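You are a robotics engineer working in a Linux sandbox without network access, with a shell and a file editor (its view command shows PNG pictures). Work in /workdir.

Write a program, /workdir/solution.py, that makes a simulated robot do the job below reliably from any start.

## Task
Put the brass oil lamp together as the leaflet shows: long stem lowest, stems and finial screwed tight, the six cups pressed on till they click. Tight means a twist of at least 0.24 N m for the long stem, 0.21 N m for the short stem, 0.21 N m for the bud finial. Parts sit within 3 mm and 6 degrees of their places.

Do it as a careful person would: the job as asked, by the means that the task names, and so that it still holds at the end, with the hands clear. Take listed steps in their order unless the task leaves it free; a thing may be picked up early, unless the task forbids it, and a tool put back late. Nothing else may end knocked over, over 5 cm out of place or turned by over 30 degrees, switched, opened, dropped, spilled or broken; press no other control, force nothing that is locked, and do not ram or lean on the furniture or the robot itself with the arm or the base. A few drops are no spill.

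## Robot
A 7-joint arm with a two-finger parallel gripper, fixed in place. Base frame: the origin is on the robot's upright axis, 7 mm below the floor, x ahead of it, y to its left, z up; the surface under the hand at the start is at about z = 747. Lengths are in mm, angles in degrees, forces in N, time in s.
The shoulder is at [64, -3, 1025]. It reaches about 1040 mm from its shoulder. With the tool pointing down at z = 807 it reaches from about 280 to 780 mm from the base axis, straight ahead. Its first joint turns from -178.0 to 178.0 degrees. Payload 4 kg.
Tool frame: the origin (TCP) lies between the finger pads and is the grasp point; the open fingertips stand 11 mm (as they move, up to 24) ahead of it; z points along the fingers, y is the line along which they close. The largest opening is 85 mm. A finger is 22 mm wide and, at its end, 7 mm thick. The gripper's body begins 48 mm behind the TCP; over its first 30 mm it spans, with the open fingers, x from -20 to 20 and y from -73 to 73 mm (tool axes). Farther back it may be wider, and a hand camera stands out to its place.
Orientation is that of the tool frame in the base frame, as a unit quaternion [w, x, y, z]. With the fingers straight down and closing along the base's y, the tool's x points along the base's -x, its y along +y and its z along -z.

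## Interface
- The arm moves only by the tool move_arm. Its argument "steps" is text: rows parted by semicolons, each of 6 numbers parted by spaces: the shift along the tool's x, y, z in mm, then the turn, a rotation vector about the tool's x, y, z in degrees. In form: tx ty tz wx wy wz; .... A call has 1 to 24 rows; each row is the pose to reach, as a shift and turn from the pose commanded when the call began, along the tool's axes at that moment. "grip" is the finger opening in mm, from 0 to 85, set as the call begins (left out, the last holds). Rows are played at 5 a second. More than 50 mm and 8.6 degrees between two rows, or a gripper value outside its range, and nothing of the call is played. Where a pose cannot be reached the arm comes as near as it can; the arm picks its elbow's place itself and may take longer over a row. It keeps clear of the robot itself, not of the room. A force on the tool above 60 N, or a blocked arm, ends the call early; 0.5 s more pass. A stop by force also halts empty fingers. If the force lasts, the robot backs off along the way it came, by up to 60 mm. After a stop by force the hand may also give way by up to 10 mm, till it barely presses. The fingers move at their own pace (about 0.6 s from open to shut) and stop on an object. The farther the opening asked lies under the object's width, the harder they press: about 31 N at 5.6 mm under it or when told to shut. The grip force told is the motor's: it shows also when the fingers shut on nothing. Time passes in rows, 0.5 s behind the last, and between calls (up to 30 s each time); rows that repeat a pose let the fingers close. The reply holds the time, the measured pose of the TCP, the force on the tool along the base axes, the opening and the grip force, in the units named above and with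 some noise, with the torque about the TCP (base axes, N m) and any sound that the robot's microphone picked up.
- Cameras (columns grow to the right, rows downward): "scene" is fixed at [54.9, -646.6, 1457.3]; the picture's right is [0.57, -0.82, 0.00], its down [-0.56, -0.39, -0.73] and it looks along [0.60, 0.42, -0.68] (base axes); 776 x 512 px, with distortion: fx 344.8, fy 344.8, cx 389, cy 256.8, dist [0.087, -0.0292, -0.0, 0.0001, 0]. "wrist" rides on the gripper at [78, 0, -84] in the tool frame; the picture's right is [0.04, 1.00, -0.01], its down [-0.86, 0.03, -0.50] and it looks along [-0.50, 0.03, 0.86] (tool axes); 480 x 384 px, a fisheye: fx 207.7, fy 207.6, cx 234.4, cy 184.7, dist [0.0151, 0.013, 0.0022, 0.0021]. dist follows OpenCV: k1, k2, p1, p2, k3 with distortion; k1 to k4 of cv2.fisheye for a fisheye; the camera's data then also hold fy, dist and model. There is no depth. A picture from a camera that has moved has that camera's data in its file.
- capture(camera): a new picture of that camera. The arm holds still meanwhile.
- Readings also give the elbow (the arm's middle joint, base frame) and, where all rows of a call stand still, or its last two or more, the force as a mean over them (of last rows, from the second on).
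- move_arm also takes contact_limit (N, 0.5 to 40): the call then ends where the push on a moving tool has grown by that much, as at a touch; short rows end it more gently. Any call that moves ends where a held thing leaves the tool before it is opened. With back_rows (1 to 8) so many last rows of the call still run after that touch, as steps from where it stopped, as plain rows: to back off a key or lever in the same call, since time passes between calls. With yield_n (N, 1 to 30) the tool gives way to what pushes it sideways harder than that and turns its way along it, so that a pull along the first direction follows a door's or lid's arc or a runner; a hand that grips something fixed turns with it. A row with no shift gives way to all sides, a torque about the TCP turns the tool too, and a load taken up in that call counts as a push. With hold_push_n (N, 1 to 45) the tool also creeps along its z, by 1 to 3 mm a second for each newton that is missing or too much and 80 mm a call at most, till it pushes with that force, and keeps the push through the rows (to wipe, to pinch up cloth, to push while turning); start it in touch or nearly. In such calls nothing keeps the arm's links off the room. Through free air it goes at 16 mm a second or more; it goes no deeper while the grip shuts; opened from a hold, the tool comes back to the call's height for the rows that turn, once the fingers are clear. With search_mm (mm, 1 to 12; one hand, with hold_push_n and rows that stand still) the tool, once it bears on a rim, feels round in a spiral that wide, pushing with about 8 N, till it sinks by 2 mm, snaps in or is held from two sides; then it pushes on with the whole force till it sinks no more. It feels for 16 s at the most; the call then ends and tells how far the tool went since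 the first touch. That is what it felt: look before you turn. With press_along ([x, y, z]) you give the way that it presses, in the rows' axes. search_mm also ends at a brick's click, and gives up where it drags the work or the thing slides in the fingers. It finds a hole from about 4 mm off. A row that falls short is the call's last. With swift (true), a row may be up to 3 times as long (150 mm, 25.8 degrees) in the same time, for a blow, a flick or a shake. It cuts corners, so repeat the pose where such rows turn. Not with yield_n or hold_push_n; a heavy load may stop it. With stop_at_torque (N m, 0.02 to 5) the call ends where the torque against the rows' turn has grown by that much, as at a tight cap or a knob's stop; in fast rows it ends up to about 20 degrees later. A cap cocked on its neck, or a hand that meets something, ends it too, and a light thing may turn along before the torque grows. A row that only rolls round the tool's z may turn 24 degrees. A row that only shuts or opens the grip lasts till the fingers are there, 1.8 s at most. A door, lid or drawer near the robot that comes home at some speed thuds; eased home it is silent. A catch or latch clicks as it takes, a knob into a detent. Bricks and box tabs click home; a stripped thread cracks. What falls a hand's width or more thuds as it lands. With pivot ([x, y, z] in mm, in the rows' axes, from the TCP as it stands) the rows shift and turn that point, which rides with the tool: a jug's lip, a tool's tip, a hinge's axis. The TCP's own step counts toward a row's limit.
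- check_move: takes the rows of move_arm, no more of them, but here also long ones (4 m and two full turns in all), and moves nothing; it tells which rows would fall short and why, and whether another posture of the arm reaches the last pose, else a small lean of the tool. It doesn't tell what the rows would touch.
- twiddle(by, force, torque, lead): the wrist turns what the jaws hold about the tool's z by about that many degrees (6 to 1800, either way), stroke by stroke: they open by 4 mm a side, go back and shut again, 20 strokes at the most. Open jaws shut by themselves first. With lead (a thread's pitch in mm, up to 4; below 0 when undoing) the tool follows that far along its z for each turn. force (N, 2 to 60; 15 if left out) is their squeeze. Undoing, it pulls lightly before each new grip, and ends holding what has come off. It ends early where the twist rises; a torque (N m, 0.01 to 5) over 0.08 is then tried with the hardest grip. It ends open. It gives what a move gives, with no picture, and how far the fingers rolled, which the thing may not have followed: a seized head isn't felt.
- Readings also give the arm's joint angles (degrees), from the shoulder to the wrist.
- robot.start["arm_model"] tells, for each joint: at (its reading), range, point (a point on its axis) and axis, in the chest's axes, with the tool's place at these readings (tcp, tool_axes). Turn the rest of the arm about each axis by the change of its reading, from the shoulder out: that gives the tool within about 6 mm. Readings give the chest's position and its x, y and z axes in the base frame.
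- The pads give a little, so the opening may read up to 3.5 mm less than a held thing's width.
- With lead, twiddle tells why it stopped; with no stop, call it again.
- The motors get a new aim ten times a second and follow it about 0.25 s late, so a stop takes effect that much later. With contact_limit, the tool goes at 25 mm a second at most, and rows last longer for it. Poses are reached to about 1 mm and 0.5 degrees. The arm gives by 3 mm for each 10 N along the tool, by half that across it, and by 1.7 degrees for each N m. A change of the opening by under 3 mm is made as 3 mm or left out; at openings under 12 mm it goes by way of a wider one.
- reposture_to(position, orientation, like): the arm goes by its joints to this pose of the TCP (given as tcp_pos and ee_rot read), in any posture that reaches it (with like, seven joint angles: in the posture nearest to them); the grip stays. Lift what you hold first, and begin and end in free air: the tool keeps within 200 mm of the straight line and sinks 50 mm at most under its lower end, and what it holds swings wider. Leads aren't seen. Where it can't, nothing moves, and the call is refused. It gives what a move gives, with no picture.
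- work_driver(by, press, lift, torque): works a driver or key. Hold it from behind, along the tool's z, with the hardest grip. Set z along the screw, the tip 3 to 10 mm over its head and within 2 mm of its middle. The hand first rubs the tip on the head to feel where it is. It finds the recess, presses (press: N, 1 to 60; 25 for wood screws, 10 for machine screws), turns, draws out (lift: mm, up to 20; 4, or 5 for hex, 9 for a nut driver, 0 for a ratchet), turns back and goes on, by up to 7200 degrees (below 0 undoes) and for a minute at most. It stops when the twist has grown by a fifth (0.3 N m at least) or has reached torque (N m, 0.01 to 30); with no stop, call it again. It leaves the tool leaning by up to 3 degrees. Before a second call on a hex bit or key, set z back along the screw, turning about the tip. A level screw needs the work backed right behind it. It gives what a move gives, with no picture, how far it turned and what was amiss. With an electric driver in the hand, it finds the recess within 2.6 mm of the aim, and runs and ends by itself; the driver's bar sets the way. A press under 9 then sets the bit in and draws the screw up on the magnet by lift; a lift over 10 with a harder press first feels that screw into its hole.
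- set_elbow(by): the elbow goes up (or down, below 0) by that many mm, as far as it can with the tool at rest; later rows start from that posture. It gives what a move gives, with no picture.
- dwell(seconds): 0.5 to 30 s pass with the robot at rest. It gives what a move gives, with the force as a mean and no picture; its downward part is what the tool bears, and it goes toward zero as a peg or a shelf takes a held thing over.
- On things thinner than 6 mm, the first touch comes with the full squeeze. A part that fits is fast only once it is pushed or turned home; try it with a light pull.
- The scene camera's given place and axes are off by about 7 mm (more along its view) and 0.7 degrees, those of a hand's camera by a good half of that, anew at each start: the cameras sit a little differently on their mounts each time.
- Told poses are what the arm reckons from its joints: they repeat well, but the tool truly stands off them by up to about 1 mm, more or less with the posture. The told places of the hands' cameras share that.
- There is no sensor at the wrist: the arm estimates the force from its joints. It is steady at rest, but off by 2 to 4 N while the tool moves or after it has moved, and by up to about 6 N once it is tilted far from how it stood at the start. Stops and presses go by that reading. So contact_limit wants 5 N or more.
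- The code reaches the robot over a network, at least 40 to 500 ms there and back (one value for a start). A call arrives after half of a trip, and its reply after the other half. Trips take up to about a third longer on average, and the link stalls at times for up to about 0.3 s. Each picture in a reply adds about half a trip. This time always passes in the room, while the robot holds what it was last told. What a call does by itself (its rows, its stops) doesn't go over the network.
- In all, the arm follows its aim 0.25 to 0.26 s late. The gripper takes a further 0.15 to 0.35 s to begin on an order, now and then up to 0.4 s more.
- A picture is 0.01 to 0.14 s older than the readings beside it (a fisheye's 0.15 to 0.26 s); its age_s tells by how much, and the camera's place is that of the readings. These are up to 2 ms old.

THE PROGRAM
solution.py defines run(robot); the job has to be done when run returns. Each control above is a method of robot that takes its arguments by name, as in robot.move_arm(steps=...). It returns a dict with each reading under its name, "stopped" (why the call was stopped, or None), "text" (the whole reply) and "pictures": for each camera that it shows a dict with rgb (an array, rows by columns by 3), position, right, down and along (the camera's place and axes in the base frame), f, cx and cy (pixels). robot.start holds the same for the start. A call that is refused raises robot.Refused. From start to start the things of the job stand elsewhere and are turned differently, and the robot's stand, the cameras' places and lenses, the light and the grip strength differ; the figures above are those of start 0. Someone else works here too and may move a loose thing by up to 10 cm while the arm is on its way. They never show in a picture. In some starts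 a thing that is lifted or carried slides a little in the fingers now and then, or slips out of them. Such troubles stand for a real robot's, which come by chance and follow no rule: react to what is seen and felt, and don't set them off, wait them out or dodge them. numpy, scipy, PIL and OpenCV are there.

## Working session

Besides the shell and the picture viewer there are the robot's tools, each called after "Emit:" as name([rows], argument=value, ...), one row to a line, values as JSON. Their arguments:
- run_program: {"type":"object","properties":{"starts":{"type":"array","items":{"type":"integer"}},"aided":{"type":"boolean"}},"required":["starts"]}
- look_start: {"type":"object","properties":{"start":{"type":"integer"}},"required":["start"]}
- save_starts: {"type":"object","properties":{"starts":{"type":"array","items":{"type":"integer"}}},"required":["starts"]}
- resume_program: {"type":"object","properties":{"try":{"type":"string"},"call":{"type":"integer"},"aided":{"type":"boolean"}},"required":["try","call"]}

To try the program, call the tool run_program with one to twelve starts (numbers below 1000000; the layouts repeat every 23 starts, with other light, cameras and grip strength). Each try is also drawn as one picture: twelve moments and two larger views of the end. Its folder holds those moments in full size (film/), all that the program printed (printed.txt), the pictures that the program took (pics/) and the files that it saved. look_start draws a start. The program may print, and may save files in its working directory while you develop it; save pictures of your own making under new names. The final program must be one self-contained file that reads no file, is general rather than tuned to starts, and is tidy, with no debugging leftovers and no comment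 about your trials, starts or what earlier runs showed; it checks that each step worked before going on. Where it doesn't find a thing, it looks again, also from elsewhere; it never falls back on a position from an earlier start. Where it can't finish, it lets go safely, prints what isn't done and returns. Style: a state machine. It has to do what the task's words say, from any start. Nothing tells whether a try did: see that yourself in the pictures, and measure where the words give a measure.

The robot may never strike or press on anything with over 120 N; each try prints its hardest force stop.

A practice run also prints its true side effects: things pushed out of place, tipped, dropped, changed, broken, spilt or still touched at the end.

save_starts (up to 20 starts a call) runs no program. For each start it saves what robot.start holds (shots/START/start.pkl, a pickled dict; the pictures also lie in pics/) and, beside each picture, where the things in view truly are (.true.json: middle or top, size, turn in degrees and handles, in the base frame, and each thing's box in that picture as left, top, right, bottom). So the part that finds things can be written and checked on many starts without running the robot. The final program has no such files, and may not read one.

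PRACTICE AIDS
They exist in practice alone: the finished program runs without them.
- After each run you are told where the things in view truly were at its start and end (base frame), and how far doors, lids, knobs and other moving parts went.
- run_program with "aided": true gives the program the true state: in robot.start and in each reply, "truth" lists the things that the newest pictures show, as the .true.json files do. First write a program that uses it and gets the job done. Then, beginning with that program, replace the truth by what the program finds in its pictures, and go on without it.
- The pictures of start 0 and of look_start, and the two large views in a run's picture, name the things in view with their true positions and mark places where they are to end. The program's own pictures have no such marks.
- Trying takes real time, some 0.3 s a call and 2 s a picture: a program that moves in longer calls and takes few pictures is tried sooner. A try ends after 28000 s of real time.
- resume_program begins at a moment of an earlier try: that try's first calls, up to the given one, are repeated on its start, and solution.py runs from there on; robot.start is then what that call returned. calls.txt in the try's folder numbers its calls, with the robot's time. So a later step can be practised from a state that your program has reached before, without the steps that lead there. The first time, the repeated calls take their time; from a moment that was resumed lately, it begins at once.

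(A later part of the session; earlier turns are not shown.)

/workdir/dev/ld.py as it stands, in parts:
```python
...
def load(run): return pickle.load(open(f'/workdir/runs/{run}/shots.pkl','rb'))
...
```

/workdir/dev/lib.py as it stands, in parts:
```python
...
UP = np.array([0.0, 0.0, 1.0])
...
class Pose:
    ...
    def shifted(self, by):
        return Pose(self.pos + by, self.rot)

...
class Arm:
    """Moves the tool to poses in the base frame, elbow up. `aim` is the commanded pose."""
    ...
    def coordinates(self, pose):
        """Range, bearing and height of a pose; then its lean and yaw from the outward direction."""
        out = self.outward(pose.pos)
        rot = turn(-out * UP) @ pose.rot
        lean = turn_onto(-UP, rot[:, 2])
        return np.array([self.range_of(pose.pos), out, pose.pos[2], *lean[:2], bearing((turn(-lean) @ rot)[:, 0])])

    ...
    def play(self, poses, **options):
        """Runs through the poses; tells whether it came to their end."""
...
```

Emit:
run_program(starts=[71,72,73,74,75,76,77,78], aided=true)

```text
start 71: the program ran to its end; ended at 1288 s after 551 calls; force stops 0; side effects: none; picture: runs/042_start71/film.png
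truly, at the start (base frame, mm): lamp foot middle [589.0, 330.0, 778.0], turned -41.0 degrees; drip pan middle [490.0, 510.0, 755.0], turned -63.0 degrees; branch ring middle [697.0, 611.0, 755.0], turned -79.0 degrees; crown dish middle [656.0, 6.0, 755.0], turned -104.0 degrees; long stem middle [492.0, 609.0, 788.0], turned -94.0 degrees; short stem middle [582.0, 710.0, 781.0], turned -112.0 degrees; bud finial middle [731.0, 74.0, 772.0], turned -110.0 degrees; oil cup middle [534.0, 221.0, 759.0], turned -74.0 degrees; oil cup middle [500.0, 166.0, 759.0], turned -80.0 degrees; oil cup middle [614.0, 96.0, 759.0], turned -46.0 degrees; oil cup middle [667.0, 187.0, 759.0], turned -94.0 degrees; oil cup middle [746.0, 199.0, 759.0], turned -60.0 degrees; oil cup middle [572.0, 45.0, 759.0], turned -85.0 degrees
truly, at the end (base frame, mm): lamp foot middle [442.0, 344.0, 778.0], turned -102.0 degrees; drip pan middle [441.0, 344.0, 792.0], turned -135.0 degrees; branch ring middle [442.0, 345.0, 866.0], turned -93.0 degrees; crown dish middle [442.0, 344.0, 926.0], turned -71.0 degrees; long stem middle [442.0, 344.0, 842.0], turned -118.0 degrees; short stem middle [442.0, 344.0, 909.0], turned -105.0 degrees; bud finial middle [442.0, 344.0, 960.0], turned -166.0 degrees; oil cup middle [497.0, 373.0, 876.0], turned -48.0 degrees; oil cup middle [445.0, 406.0, 876.0], turned 10.0 degrees; oil cup middle [391.0, 378.0, 876.0], turned -112.0 degrees; oil cup middle [494.0, 311.0, 876.0], turned -167.0 degrees; oil cup middle [387.0, 317.0, 876.0], turned -105.0 degrees; oil cup middle [439.0, 283.0, 876.0], turned 150.0 degrees
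The long stem took a twist of 0.55 N m.
The short stem took a twist of 0.46 N m.
The bud finial took a twist of 0.40 N m.
ALIGN: stopped in row 8: the held thing left the tool; the commanded pose is now the measured one
SET_DOWN: stopped in row 18: the held thing left the tool; the commanded pose is now the measured one
The lamp is put together.

start 72: the program ran to its end; ended at 972 s after 418 calls; force stops 0; side effects: none; picture: runs/042_start72/film.png
truly, at the start (base frame, mm): lamp foot middle [694.0, 176.0, 780.0], turned -115.0 degrees; drip pan middle [834.0, 365.0, 754.0], turned -109.0 degrees; branch ring middle [638.0, 354.0, 754.0], turned -66.0 degrees; crown dish middle [763.0, 22.0, 754.0], turned -134.0 degrees; long stem middle [700.0, -102.0, 791.0], turned -137.0 degrees; short stem middle [634.0, 486.0, 783.0], turned -84.0 degrees; bud finial middle [526.0, 404.0, 774.0], turned -105.0 degrees; oil cup middle [483.0, 90.0, 758.0], turned -78.0 degrees; oil cup middle [496.0, 12.0, 758.0], turned -65.0 degrees; oil cup middle [421.0, -55.0, 758.0], turned -100.0 degrees; oil cup middle [582.0, 53.0, 758.0], turned -78.0 degrees; oil cup middle [587.0, -46.0, 758.0], turned -98.0 degrees; oil cup middle [528.0, -131.0, 758.0], turned -126.0 degrees
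truly, at the end (base frame, mm): lamp foot middle [487.0, 189.0, 780.0], turned -130.0 degrees; drip pan middle [487.0, 189.0, 795.0], turned -115.0 degrees; branch ring middle [487.0, 189.0, 878.0], turned -79.0 degrees; crown dish middle [487.0, 189.0, 944.0], turned -125.0 degrees; long stem middle [487.0, 189.0, 851.0], turned -155.0 degrees; short stem middle [487.0, 189.0, 926.0], turned -159.0 degrees; bud finial middle [487.0, 189.0, 983.0], turned -120.0 degrees; oil cup middle [475.0, 256.0, 889.0], turned 13.0 degrees; oil cup middle [552.0, 166.0, 889.0], turned -118.0 degrees; oil cup middle [500.0, 122.0, 889.0], turned 158.0 degrees; oil cup middle [539.0, 234.0, 889.0], turned -8.0 degrees; oil cup middle [423.0, 211.0, 889.0], turned -77.0 degrees; oil cup middle [436.0, 144.0, 889.0], turned 143.0 degrees
The long stem took a twist of 0.82 N m.
The short stem took a twist of 0.61 N m.
The bud finial took a twist of 0.53 N m.
PICK: the oil cup is no longer in its place
The lamp is put together.

start 73: the program ran to its end; ended at 623 s after 471 calls; force stops 0; side effects: none; picture: runs/042_start73/film.png
truly, at the start (base frame, mm): lamp foot middle [608.0, 270.0, 774.0], turned -88.0 degrees; drip pan middle [526.0, 484.0, 748.0], turned -78.0 degrees; branch ring middle [701.0, 483.0, 748.0], turned -67.0 degrees; crown dish middle [463.0, 121.0, 748.0], turned -47.0 degrees; long stem middle [605.0, 667.0, 785.0], turned -87.0 degrees; short stem middle [676.0, -13.0, 777.0], turned -79.0 degrees; bud finial middle [394.0, 558.0, 767.0], turned -89.0 degrees; oil cup middle [419.0, 268.0, 752.0], turned -106.0 degrees; oil cup middle [750.0, 207.0, 752.0], turned -95.0 degrees; oil cup middle [494.0, -52.0, 752.0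], turned -131.0 degrees; oil cup middle [606.0, 142.0, 752.0], turned -89.0 degrees; oil cup middle [657.0, 68.0, 752.0], turned -93.0 degrees; oil cup middle [607.0, -18.0, 752.0], turned -94.0 degrees
truly, at the end (base frame, mm): lamp foot middle [523.0, 256.0, 774.0], turned -133.0 degrees; drip pan middle [526.0, 484.0, 748.0], turned -78.0 degrees; branch ring middle [701.0, 483.0, 748.0], turned -67.0 degrees; crown dish middle [463.0, 121.0, 748.0], turned -47.0 degrees; long stem middle [605.0, 667.0, 785.0], turned -87.0 degrees; short stem middle [676.0, -13.0, 777.0], turned -79.0 degrees; bud finial middle [394.0, 558.0, 767.0], turned -89.0 degrees; oil cup middle [330.0, 410.0, 752.0], turned -96.0 degrees; oil cup middle [750.0, 207.0, 752.0], turned -95.0 degrees; oil cup middle [494.0, -52.0, 752.0], turned -131.0 degrees; oil cup middle [606.0, 142.0, 752.0], turned -89.0 degrees; oil cup middle [657.0, 68.0, 752.0], turned -93.0 degrees; oil cup middle [607.0, -18.0, 752.0], turned -94.0 degrees
PICK: the oil cup is no longer in its place
SLIDE: stopped in row 9: the arm was blocked; the commanded pose is now the measured one
RECOVER: a pose was out of the arm's reach
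SLIDE: stopped in row 9: the arm was blocked; the commanded pose is now the measured one
SLIDE: stopped in row 9: the arm was blocked; the commanded pose is now the measured one
SLIDE: stopped in row 9: the arm was blocked; the commanded pose is now the measured one
RECOVER: a pose was out of the arm's reach
SLIDE: stopped in row 9: the arm was blocked; the commanded pose is now the measured one
SLIDE: stopped in row 8: the arm was blocked; the commanded pose is now the measured one
SLIDE: stopped in row 7: the arm was blocked; the commanded pose is now the measured one
RECOVER: a pose was out of the arm's reach
SLIDE: stopped in row 7: the arm was blocked; the commanded pose is now the measured one
RECOVER: a pose was out of the arm's reach
SLIDE: stopped in row 7: the arm was blocked; the commanded pose is now the measured one
RECOVER: a pose was out of the arm's reach
SLIDE: stopped in row 7: the arm was blocked; the commanded pose is now the measured one
RECOVER: a pose was out of the arm's reach
SLIDE: stopped in row 7: the arm was blocked; the commanded pose is now the measured one
RECOVER: a pose was out of the arm's reach
SLIDE: stopped in row 6: the arm was blocked; the commanded pose is now the measured one
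RECOVER: a pose was out of the arm's reach
SLIDE: stopped in row 6: the arm was blocked; the commanded pose is now the measured one
SLIDE: stopped in row 6: the arm was blocked; the commanded pose is now the measured one
RECOVER: a pose was out of the arm's reach
SLIDE: stopped in row 6: the arm was blocked; the commanded pose is now the measured one
SLIDE: stopped in row 6: the arm was blocked; the commanded pose is now the measured one
SLIDE: stopped in row 6: the arm was blocked; the commanded pose is now the measured one
RECOVER: a pose was out of the arm's reach
SLIDE: stopped in row 5: the arm was blocked; the commanded pose is now the measured one
RECOVER: a pose was out of the arm's reach
Not done: the drip pan is not on; the long stem is not on; the branch ring is not on; the short stem is not on; the crown dish is not on; the bud finial is not on; 6 of the cups are not on

start 74: the program ran to its end; ended at 973 s after 424 calls; force stops 0; side effects: none; picture: runs/042_start74/film.png
truly, at the start (base frame, mm): lamp foot middle [607.0, 348.0, 771.0], turned -82.0 degrees; drip pan middle [672.0, 573.0, 744.0], turned -86.0 degrees; branch ring middle [493.0, 500.0, 744.0], turned 132.0 degrees; crown dish middle [752.0, 199.0, 744.0], turned -56.0 degrees; long stem middle [590.0, 729.0, 783.0], turned -42.0 degrees; short stem middle [469.0, 637.0, 774.0], turned -83.0 degrees; bud finial middle [721.0, 59.0, 765.0], turned -68.0 degrees; oil cup middle [476.0, 182.0, 749.0], turned -71.0 degrees; oil cup middle [484.0, 112.0, 749.0], turned -85.0 degrees; oil cup middle [418.0, 25.0, 749.0], turned -127.0 degrees; oil cup middle [617.0, 201.0, 749.0], turned -98.0 degrees; oil cup middle [613.0, 91.0, 749.0], turned -100.0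 degrees; oil cup middle [529.0, -26.0, 749.0], turned -66.0 degrees
truly, at the end (base frame, mm): lamp foot middle [479.0, 312.0, 771.0], turned -100.0 degrees; drip pan middle [479.0, 312.0, 787.0], turned -94.0 degrees; branch ring middle [479.0, 312.0, 873.0], turned 112.0 degrees; crown dish middle [479.0, 311.0, 941.0], turned -66.0 degrees; long stem middle [479.0, 312.0, 845.0], turned 127.0 degrees; short stem middle [479.0, 312.0, 922.0], turned 80.0 degrees; bud finial middle [479.0, 312.0, 981.0], turned -109.0 degrees; oil cup middle [452.0, 377.0, 884.0], turned -56.0 degrees; oil cup middle [549.0, 302.0, 884.0], turned -74.0 degrees; oil cup middle [409.0, 321.0, 884.0], turned 5.0 degrees; oil cup middle [522.0, 368.0, 884.0], turned -101.0 degrees; oil cup middle [506.0, 246.0, 884.0], turned -142.0 degrees; oil cup middle [436.0, 256.0, 884.0], turned -157.0 degrees
The long stem took a twist of 0.71 N m.
The short stem took a twist of 0.67 N m.
The bud finial took a twist of 0.54 N m.
The lamp is put together.

start 75: the program ran to its end; ended at 1060 s after 455 calls; force stops 0; side effects: none; picture: runs/042_start75/film.png
truly, at the start (base frame, mm): lamp foot middle [620.0, 376.0, 783.0], turned -84.0 degrees; drip pan middle [745.0, 591.0, 758.0], turned -82.0 degrees; branch ring middle [531.0, 528.0, 758.0], turned -38.0 degrees; crown dish middle [696.0, 234.0, 758.0], turned -104.0 degrees; long stem middle [431.0, 604.0, 794.0], turned -65.0 degrees; short stem middle [480.0, 615.0, 786.0], turned -37.0 degrees; bud finial middle [696.0, 84.0, 777.0], turned -115.0 degrees; oil cup middle [484.0, 301.0, 763.0], turned -116.0 degrees; oil cup middle [463.0, 123.0, 763.0], turned -101.0 degrees; oil cup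 middle [539.0, -13.0, 763.0], turned -76.0 degrees; oil cup middle [624.0, 218.0, 763.0], turned -104.0 degrees; oil cup middle [625.0, 84.0, 763.0], turned -79.0 degrees; oil cup middle [555.0, 161.0, 763.0], turned -82.0 degrees
truly, at the end (base frame, mm): lamp foot middle [475.0, 313.0, 783.0], turned -88.0 degrees; drip pan middle [474.0, 313.0, 798.0], turned -95.0 degrees; branch ring middle [475.0, 313.0, 877.0], turned -52.0 degrees; crown dish middle [475.0, 313.0, 940.0], turned -101.0 degrees; long stem middle [475.0, 313.0, 851.0], turned -180.0 degrees; short stem middle [475.0, 313.0, 922.0], turned -161.0 degrees; bud finial middle [475.0, 313.0, 977.0], turned 87.0 degrees; oil cup middle [435.0, 364.0, 887.0], turned 6.0 degrees; oil cup middle [515.0, 262.0, 887.0], turned 165.0 degrees; oil cup middle [411.0, 304.0, 887.0], turned 80.0 degrees; oil cup middle [499.0, 374.0, 887.0], turned -28.0 degrees; oil cup middle [451.0, 253.0, 887.0], turned 134.0 degrees; oil cup middle [540.0, 322.0, 887.0], turned -64.0 degrees
The long stem took a twist of 0.71 N m.
The short stem took a twist of 0.57 N m.
The bud finial took a twist of 0.54 N m.
The lamp is put together.

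start 76: the program ran to its end; ended at 955 s after 448 calls; force stops 0; side effects: none; picture: runs/042_start76/film.png
truly, at the start (base frame, mm): lamp foot middle [408.0, -466.0, 776.0], turned -131.0 degrees; drip pan middle [672.0, -412.0, 751.0], turned -125.0 degrees; branch ring middle [369.0, -285.0, 751.0], turned -145.0 degrees; crown dish middle [354.0, -674.0, 751.0], turned -127.0 degrees; long stem middle [387.0, -788.0, 788.0], turned -96.0 degrees; short stem middle [433.0, -162.0, 780.0], turned -121.0 degrees; bud finial middle [716.0, -291.0, 770.0], turned -84.0 degrees; oil cup middle [263.0, -400.0, 755.0], turned -120.0 degrees; oil cup middle [226.0, -529.0, 755.0], turned -170.0 degrees; oil cup middle [86.0, -519.0, 755.0], turned -113.0 degrees; oil cup middle [331.0, -552.0, 755.0], turned -118.0 degrees; oil cup middle [263.0, -650.0, 755.0], turned -137.0 degrees; oil cup middle [195.0, -666.0, 755.0], turned -156.0 degrees
truly, at the end (base frame, mm): lamp foot middle [422.0, -362.0, 776.0], turned -130.0 degrees; drip pan middle [422.0, -361.0, 792.0], turned -138.0 degrees; branch ring middle [422.0, -362.0, 874.0], turned -154.0 degrees; crown dish middle [423.0, -362.0, 939.0], turned -123.0 degrees; long stem middle [422.0, -362.0, 847.0], turned 69.0 degrees; short stem middle [422.0, -362.0, 921.0], turned -10.0 degrees; bud finial middle [422.0, -362.0, 977.0], turned -13.0 degrees; oil cup middle [478.0, -400.0, 885.0], turned -78.0 degrees; oil cup middle [483.0, -332.0, 885.0], turned -45.0 degrees; oil cup middle [427.0, -294.0, 885.0], turned 30.0 degrees; oil cup middle [418.0, -429.0, 885.0], turned -118.0 degrees; oil cup middle [362.0, -392.0, 885.0], turned -136.0 degrees; oil cup middle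 [366.0, -324.0, 885.0], turned 102.0 degrees
The long stem took a twist of 0.93 N m.
The short stem took a twist of 0.59 N m.
The bud finial took a twist of 0.54 N m.
The lamp is put together.

start 77: the program ran to its end; ended at 1215 s after 456 calls; force stops 0; side effects: none; picture: runs/042_start77/film.png
truly, at the start (base frame, mm): lamp foot middle [649.0, 384.0, 780.0], turned -93.0 degrees; drip pan middle [449.0, 619.0, 753.0], turned -66.0 degrees; branch ring middle [629.0, 628.0, 753.0], turned -76.0 degrees; crown dish middle [699.0, 225.0, 753.0], turned -94.0 degrees; long stem middle [326.0, 562.0, 792.0], turned -56.0 degrees; short stem middle [728.0, 127.0, 783.0], turned -116.0 degrees; bud finial middle [413.0, 778.0, 774.0], turned -57.0 degrees; oil cup middle [433.0, 314.0, 758.0], turned -60.0 degrees; oil cup middle [485.0, 262.0, 758.0], turned -59.0 degrees; oil cup middle [430.0, 174.0, 758.0], turned -96.0 degrees; oil cup middle [596.0, 243.0, 758.0], turned -72.0 degrees; oil cup middle [525.0, 121.0, 758.0], turned -111.0 degrees; oil cup middle [704.0, 71.0, 758.0], turned -39.0 degrees
truly, at the end (base frame, mm): lamp foot middle [389.0, 411.0, 780.0], turned -178.0 degrees; drip pan middle [389.0, 411.0, 796.0], turned -175.0 degrees; branch ring middle [390.0, 411.0, 882.0], turned -70.0 degrees; crown dish middle [390.0, 410.0, 951.0], turned -60.0 degrees; long stem middle [389.0, 411.0, 854.0], turned -11.0 degrees; short stem middle [389.0, 411.0, 931.0], turned 57.0 degrees; bud finial middle [389.0, 411.0, 990.0], turned 6.0 degrees; oil cup middle [414.0, 345.0, 893.0], turned -110.0 degrees; oil cup middle [435.0, 465.0, 893.0], turned -77.0 degrees; oil cup middle [365.0, 478.0, 893.0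], turned -44.0 degrees; oil cup middle [459.0, 399.0, 893.0], turned -143.0 degrees; oil cup middle [320.0, 423.0, 893.0], turned 80.0 degrees; oil cup middle [344.0, 357.0, 893.0], turned -141.0 degrees
The long stem took a twist of 0.64 N m.
The short stem took a twist of 0.61 N m.
The bud finial took a twist of 0.54 N m.
The lamp is put together.

start 78: the program ran to its end; ended at 1014 s after 433 calls; force stops 0; side effects: none; picture: runs/042_start78/film.png
truly, at the start (base frame, mm): lamp foot middle [672.0, 200.0, 765.0], turned -74.0 degrees; drip pan middle [792.0, 392.0, 740.0], turned -77.0 degrees; branch ring middle [502.0, 344.0, 740.0], turned 37.0 degrees; crown dish middle [783.0, 9.0, 740.0], turned -102.0 degrees; long stem middle [699.0, -110.0, 776.0], turned -108.0 degrees; short stem middle [586.0, 492.0, 768.0], turned -91.0 degrees; bud finial middle [768.0, 527.0, 759.0], turned -67.0 degrees; oil cup middle [558.0, 66.0, 745.0], turned -100.0 degrees; oil cup middle [421.0, 48.0, 745.0], turned -66.0 degrees; oil cup middle [521.0, -9.0, 745.0], turned -111.0 degrees; oil cup middle [692.0, 58.0, 745.0], turned -74.0 degrees; oil cup middle [614.0, -9.0, 745.0], turned -74.0 degrees; oil cup middle [670.0, -6.0, 745.0], turned -80.0 degrees
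truly, at the end (base frame, mm): lamp foot middle [555.0, 171.0, 765.0], turned -85.0 degrees; drip pan middle [555.0, 171.0, 780.0], turned -94.0 degrees; branch ring middle [555.0, 171.0, 859.0], turned 9.0 degrees; crown dish middle [554.0, 171.0, 922.0], turned -109.0 degrees; long stem middle [555.0, 171.0, 833.0], turned -11.0 degrees; short stem middle [555.0, 171.0, 904.0], turned -55.0 degrees; bud finial middle [555.0, 171.0, 958.0], turned 149.0 degrees; oil cup middle [490.0, 161.0, 869.0], turned 49.0 degrees; oil cup middle [578.0, 232.0, 869.0], turned 29.0 degrees; oil cup middle [596.0, 120.0, 869.0], turned 168.0 degrees; oil cup middle [619.0, 181.0, 869.0], turned -53.0 degrees; oil cup middle [514.0, 222.0, 869.0], turned 89.0 degrees; oil cup middle [531.0, 110.0, 869.0], turned 136.0 degrees
The long stem took a twist of 0.65 N m.
The short stem took a twist of 0.57 N m.
The bud finial took a twist of 0.53 N m.
The lamp is put together.
```

```bash
cd /workdir && N=$(grep -n "SLIDE TROUBLE" runs/042_start73/log.txt | head -1 | cut -d: -f1); sed -n "$((N-5)),$((N+26))p" runs/042_start73/log.txt | cut -c1-190 | sed 's/; the commanded pose is now the measured one//'; grep -h -B1 -A0 "^ *[0-9.]* SLIDE \[" runs/042*/log.txt runs/028*/log.txt | grep follow | cut -c1-120; ls runs/042_start73/film
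```

```text
  87.9 SET_DOWN [491.1  56.6 811.1  -0.1   0.1  -0.4] open 53.1 j3,7 [8.0, -7.2, 5.9]
  87.9 == lamp foot False PICK
  91.1    follow #22 lamp foot True moved [-0.1  0.5  0. ] sup 1.00 err(tool) [-0.1  0.3 -1.6] tilt 0
  94.4    lower False [608.3 270.1 810.6] above 0.0 [ 2.3 -0.1  1. ]
  96.0 PICK [610.9  26.2 810.5  -0.2  -0.2   0. ] open 7.5 j3,7 [14.6, -13.2, 8.4]
  98.6 SLIDE TROUBLE stopped in row 9: the arm was blocked [594.8 286.5 810.6] open 8.4
 101.5 RECOVER TROUBLE a pose was out of the arm's reach [592.8 284.9 810.8] open 19.1
 105.2 RECOVER [607.   28.6 864.1  -1.1 -11.9   1. ] open 30.4 j3,7 [14.2, -11.9, 9.5]
 119.2    follow #29 lamp foot True moved [-10.3  16.8   0. ] sup 0.99 err(tool) [-0.3  0.3 -1.7] tilt 0
 119.2    follow #29 oil cup True moved [-0.6  0.   0. ] sup 0.94 err(tool) [-0.2 -0.3 -2.5] tilt 0
 119.2 SURVEY [399.7  26.2 980.5  -0.1 -11.9  -0. ] open 85.0 j3,7 [20.8, -4.7, 5.1]
 119.2    missing [] lying [] truly [] #30
 119.2 == lamp foot False PICK
 122.4    follow #30 lamp foot True moved [-0.2  0.1  0. ] sup 1.00 err(tool) [-0.8  0.1 -1.6] tilt 0
 126.5    lower False [597.2 287.5 810.4] above -0.2 [1.6 0.3 2.1]
 127.9 PICK [609.1  28.1 810.3   0.    0.1  -0.1] open 7.5 j3,7 [18.6, -17.1, 10.8]
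 130.5 SLIDE TROUBLE stopped in row 9: the arm was blocked [586.8 290.7 810.4] open 8.1
 135.0 RECOVER [602.   29.5 861.3  -3.5 -10.6   2. ] open 19.1 j3,7 [19.1, -12.9, 10.4]
 149.0    follow #37 lamp foot True moved [-6.3  5.1  0. ] sup 0.97 err(tool) [ 0.2  0.  -1.6] tilt 0
 149.0    follow #37 oil cup True moved [-0.   0.3  0. ] sup 0.95 err(tool) [-0.1 -0.5 -2.5] tilt 0
 149.0 SURVEY [399.6  26.2 980.8   0.  -12.1  -0. ] open 84.7 j3,7 [25.6, -5.8, 6.3]
 149.0    missing [] lying [] truly [] #38
 149.0 == lamp foot False PICK
 152.0    follow #38 lamp foot True moved [0.9 0.  0. ] sup 1.00 err(tool) [ 0.6  0.4 -1.6] tilt 0
 155.3    lower False [591.9 291.8 810.6] above 0.0 [ 1.3 -0.1  2.4]
 156.9 PICK [606.8  28.8 811.    0.1  -0.4   0.2] open 7.5 j3,7 [22.0, -20.3, 13.2]
 159.5 SLIDE TROUBLE stopped in row 9: the arm was blocked [583.2 287.6 811.4] open 8.1
 163.8 RECOVER [595.6  29.5 861.4  -3.5 -10.5   2.1] open 19.1 j3,7 [22.5, -16.1, 13.0]
 178.0    follow #45 lamp foot True moved [-7.6 -5.7  0. ] sup 0.99 err(tool) [ 0.1 -0.4 -1.6] tilt 0
 178.0    follow #45 oil cup True moved [ 0.2 -0.1  0. ] sup 0.95 err(tool) [ 0.  -0.4 -2.4] tilt 0
 178.0 SURVEY [399.9  26.2 980.6   0.3 -12.1   0.1] open 85.0 j3,7 [33.5, -8.1, 9.0]
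 178.0    missing [] lying [] truly [] #46
  81.9    follow #16 lamp foot True moved [3.  2.5 0. ] sup 0.93 err(tool) [-1.   1.1 -0.3] tilt 0
  89.3    follow #19 lamp foot True moved [ 6.4 -1.7  0. ] sup 1.00 err(tool) [-0.8  0.4 -0.6] tilt 0
  86.4    follow #19 lamp foot True moved [9.3 2.  0. ] sup 0.96 err(tool) [ 0.3  0.2 -2.3] tilt 0
  90.1    follow #19 lamp foot True moved [3.2 3.1 0. ] sup 0.96 err(tool) [-0.6 -0.5  0.1] tilt 0
  81.8    follow #19 lamp foot True moved [-2.5 -4.2  0. ] sup 0.96 err(tool) [ 1.2  0.6 -3.3] tilt 0
 112.2    follow #19 lamp foot True moved [ 4.1 -0.1  0. ] sup 0.89 err(tool) [ 0.   0.1 -1.1] tilt 0
  96.5    follow #19 lamp foot True moved [4.4 0.5 0. ] sup 0.84 err(tool) [-0.7  0.3 -0.9] tilt 0
 125.0    follow #23 lamp foot True moved [ 7.9 -4.3  0. ] sup 1.00 err(tool) [-0.2  0.3 -0.6] tilt 0
  99.2    follow #19 lamp foot True moved [ 1.1 -0.4  0. ] sup 0.85 err(tool) [ 0.5 -0.4 -1.1] tilt 0
  70.8    follow #16 lamp foot True moved [ 7.1 -2.8  0. ] sup 0.93 err(tool) [-0.5  0.7 -1.3] tilt 0
 152.8    follow #33 lamp foot True moved [2.9 2.4 0. ] sup 0.96 err(tool) [ 0.4  1.  -0.5] tilt 0
  95.6    follow #19 lamp foot True moved [16.7  0.3  0. ] sup 1.00 err(tool) [ 0.2  1.  -0.8] tilt 0
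00_0s.png
01_21s.png
02_60s.png
03_92s.png
04_119s.png
05_152s.png
06_189s.png
07_238s.png
08_297s.png
09_414s.png
10_512s.png
11_623s.png
```

View /workdir/runs/042_start73/film.png

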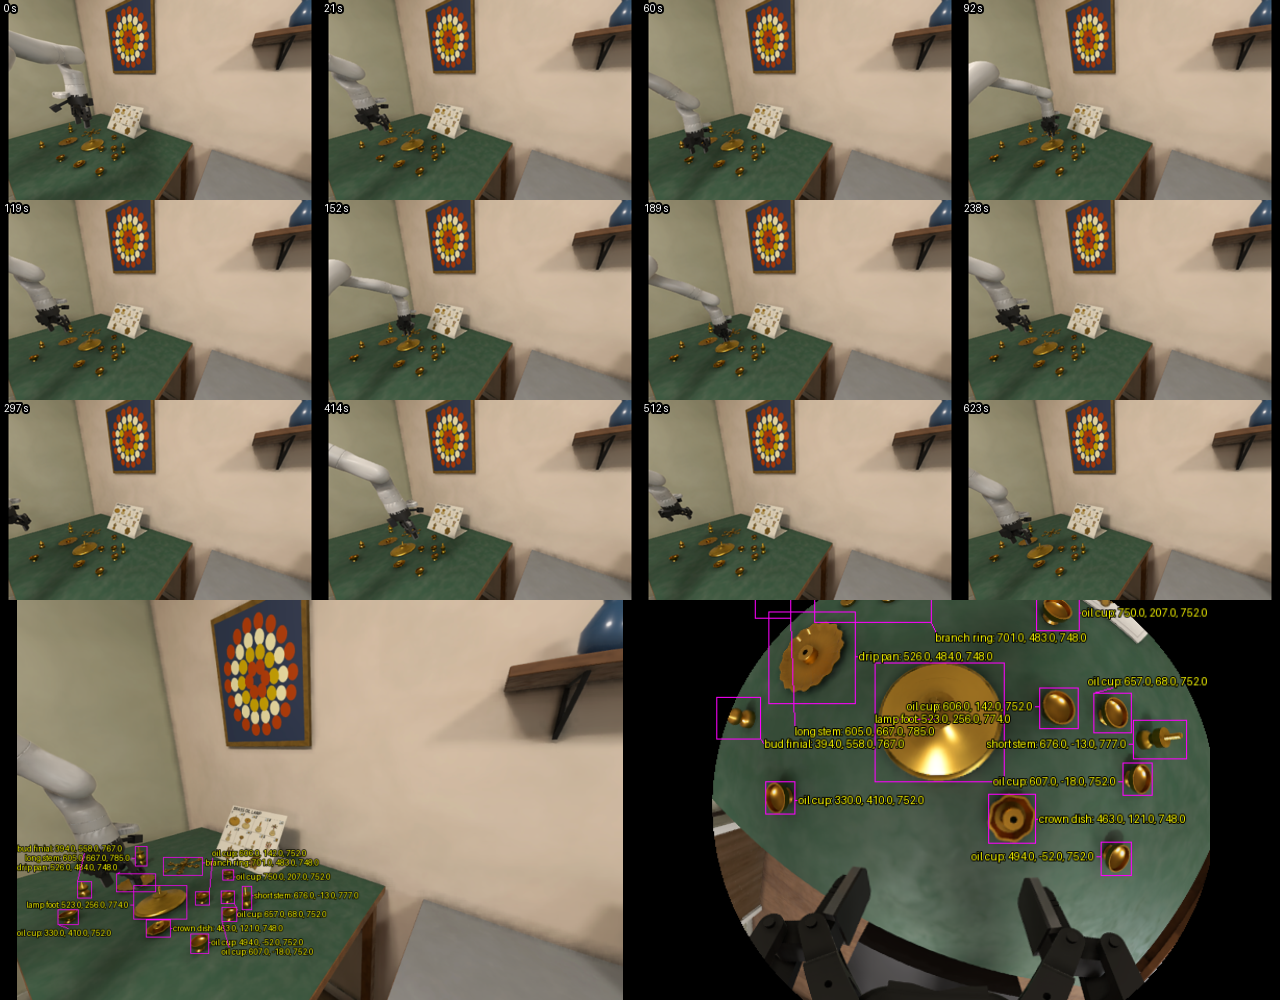

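```bash
cd /workdir && awk '$2>90 && $2<100' runs/042_start73/calls.txt; grep -n "FOOT = " -A4 src/a_shapes.py; grep -l "lamp foot" runs/0[01]*/printed.txt | head -20; grep -h -i "foot.*\(did not\|blocked\|heavy\)\|heavy" runs/*/printed.txt | sort | uniq -c | head; cat dev/lib.py > solution.py && cat >> solution.py <<'E'

def run(robot):
    np.set_printoptions(precision=1, suppress=True, linewidth=200)
    a=Arm(robot) if 'arm_model' in robot.start else None
    q=a.aim
    def say(s): print(s,a.coordinates(a.tool),a.force,a.reading['ft_torque'],a.opening,a.reading['stopped'])
    say('start')
    for z in (2,4,6,8,10,12,14,16,18,20,10,0):
        try: a.play([q.shifted(z*UP)]*3)
        except Trouble as e: print(e)
        say(z)
E
```

```text
59 91.1 s move_arm
60 91.2 s capture
61 92.2 s move_arm
62 94.4 s move_arm
63 96.0 s move_arm
64 96.1 s capture
65 98.6 s move_arm
66 99.5 s move_arm
188:FOOT = Kind("lamp foot", [Piece([(71, 0), (72.3, 5.5), (68.5, 11), (17, 35.6), (19.7, 37.5), (19.7, 40), *stud(40)])],
189-            Grip(8, 62, 44, 43))
190-PAN = Kind("drip pan", [Piece([(40, 0), (55, 6.8), (55, 8.8), (40, 2.5), (12.5, 2.5), (12.5, 18)])],
191-           Grip(25, 16, 4.5, 4), hole=True, scallop=1.7)
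192-LONG = Kind("long stem", [Piece([*SOCKET, (9.7, 19.5), (10.6, 21.5), (14.3, 26.3), (16, 32), (16.5, 36), (15, 41.6),
runs/004_start5/printed.txt
runs/005_start4/printed.txt
runs/009_start17/printed.txt
runs/011_start17/printed.txt
```

```bash
cd /workdir && python3 - <<'E'
import pickle,json
s=pickle.load(open('shots/0/start.pkl','rb'))
t=open('solution.py').read()
t=t.replace("    a=Arm(robot) if 'arm_model' in robot.start else None\n","    robot.start.setdefault('arm_model',%r)\n    a=Arm(robot)\n"%json.loads(json.dumps(s['arm_model'])))
open('solution.py','w').write(t)
E
grep -i -B1 -A3 "lamp foot" runs/009_start17/printed.txt | head -20 | cut -c1-200
```

```text
free (np.float64(392.56570126307105), array([ 505.5, -149.5,  749. ]), np.float64(0.6329371125597163))
grasp lamp foot lean 0 clear 15.0 yaw 0
over tcp [676.  135.8 101.1] open 22.7 F [1.6 1.4 1. ] [([676.0, 136.0, 782.0], 0.0, -98.0, 0)]
gripped tcp [676.1 136.2  65.2] open 7.3 F [-0.1  0.1  0.5] [([676.0, 136.0, 782.0], 1.0, -98.0, 0)]
lifted tcp [676.3 136.4  95.8] open 7.3 F [ -0.2  -0.7 -13.9] [([676.0, 137.0, 812.0], 31.0, -98.0, 0)]
```

Emit:
resume_program(try="042_start73", call=63, aided=true)

```text
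start 73: the program ran to its end; ended at 111 s after 12 calls; force stops 0; side effects: oil foot is still touched; picture: runs/043_start73/film.png
truly, at the start (base frame, mm): lamp foot middle [608.0, 270.0, 774.0], turned -88.0 degrees; drip pan middle [526.0, 484.0, 748.0], turned -78.0 degrees; branch ring middle [701.0, 483.0, 748.0], turned -67.0 degrees; crown dish middle [463.0, 121.0, 748.0], turned -47.0 degrees; long stem middle [605.0, 667.0, 785.0], turned -87.0 degrees; short stem middle [676.0, -13.0, 777.0], turned -79.0 degrees; bud finial middle [394.0, 558.0, 767.0], turned -89.0 degrees; oil cup middle [419.0, 268.0, 752.0], turned -106.0 degrees; oil cup middle [750.0, 207.0, 752.0], turned -95.0 degrees; oil cup middle [494.0, -52.0, 752.0], turned -131.0 degrees; oil cup middle [606.0, 142.0, 752.0], turned -89.0 degrees; oil cup middle [657.0, 68.0, 752.0], turned -93.0 degrees; oil cup middle [607.0, -18.0, 752.0], turned -94.0 degrees
truly, at the end (base frame, mm): lamp foot middle [608.0, 270.0, 774.0], turned -88.0 degrees; drip pan middle [526.0, 484.0, 748.0], turned -78.0 degrees; branch ring middle [701.0, 483.0, 748.0], turned -67.0 degrees; crown dish middle [463.0, 121.0, 748.0], turned -47.0 degrees; long stem middle [605.0, 667.0, 785.0], turned -87.0 degrees; short stem middle [676.0, -13.0, 777.0], turned -79.0 degrees; bud finial middle [394.0, 558.0, 767.0], turned -89.0 degrees; oil cup middle [330.0, 410.0, 752.0], turned -96.0 degrees; oil cup middle [750.0, 207.0, 752.0], turned -95.0 degrees; oil cup middle [494.0, -52.0, 752.0], turned -131.0 degrees; oil cup middle [606.0, 142.0, 752.0], turned -89.0 degrees; oil cup middle [657.0, 68.0, 752.0], turned -93.0 degrees; oil cup middle [607.0, -18.0, 752.0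], turned -94.0 degrees; leaflet middle [923.0, 259.0, 862.0], turned -89.0 degrees
start [611.1  26.2 810.4  -0.2  -0.2   0. ] [ 2.2 -0.2  0.7] [0.13, 0.31, -0.31] 7.5 None
2 [611.1  26.2 810.4  -0.2  -0.2   0. ] [ 3.3  0.2 -3.7] [0.04, 0.2, -0.06] 7.5 None
4 [611.2  26.2 810.4  -0.2  -0.2   0. ] [ 3.6  0.6 -9.3] [0.15, 0.3, 0.04] 7.5 None
6 [611.2  26.2 810.4  -0.1  -0.2   0. ] [  3.8   0.8 -13.5] [0.05, 0.18, -0.15] 7.5 None
8 [611.2  26.2 810.4  -0.1  -0.2  -0.1] [  4.8   1.4 -16.6] [0.37, 0.27, -0.28] 7.5 None
10 [611.2  26.2 810.4  -0.1  -0.2  -0.1] [  5.9   2.  -19.6] [0.15, 0.13, -0.05] 7.5 None
12 [611.2  26.2 810.4  -0.1  -0.2  -0.1] [  6.9   2.6 -20.5] [0.42, 0.2, -0.15] 7.5 None
14 [611.2  26.2 810.4  -0.1  -0.1  -0.1] [  8.    3.2 -21.2] [0.19, 0.02, -0.09] 7.5 None
16 [611.2  26.2 810.4  -0.1  -0.1  -0.1] [  9.    3.8 -21.5] [0.31, 0.03, -0.04] 7.5 None
18 [611.2  26.2 810.4  -0.2  -0.1   0. ] [ 10.1   4.4 -22.1] [0.22, -0.06, -0.14] 7.5 None
20 [611.2  26.2 810.4  -0.2  -0.1   0. ] [ 11.2   5.  -22.7] [0.33, -0.1, -0.26] 7.5 None
10 [611.2  26.2 810.4  -0.2  -0.1   0. ] [  8.1   3.2 -20. ] [0.17, 0.34, -0.3] 7.5 None
0 [611.2  26.2 810.4  -0.2  -0.1  -0.1] [3.3 0.9 0.3] [0.27, 0.37, -0.24] 7.5 None
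```

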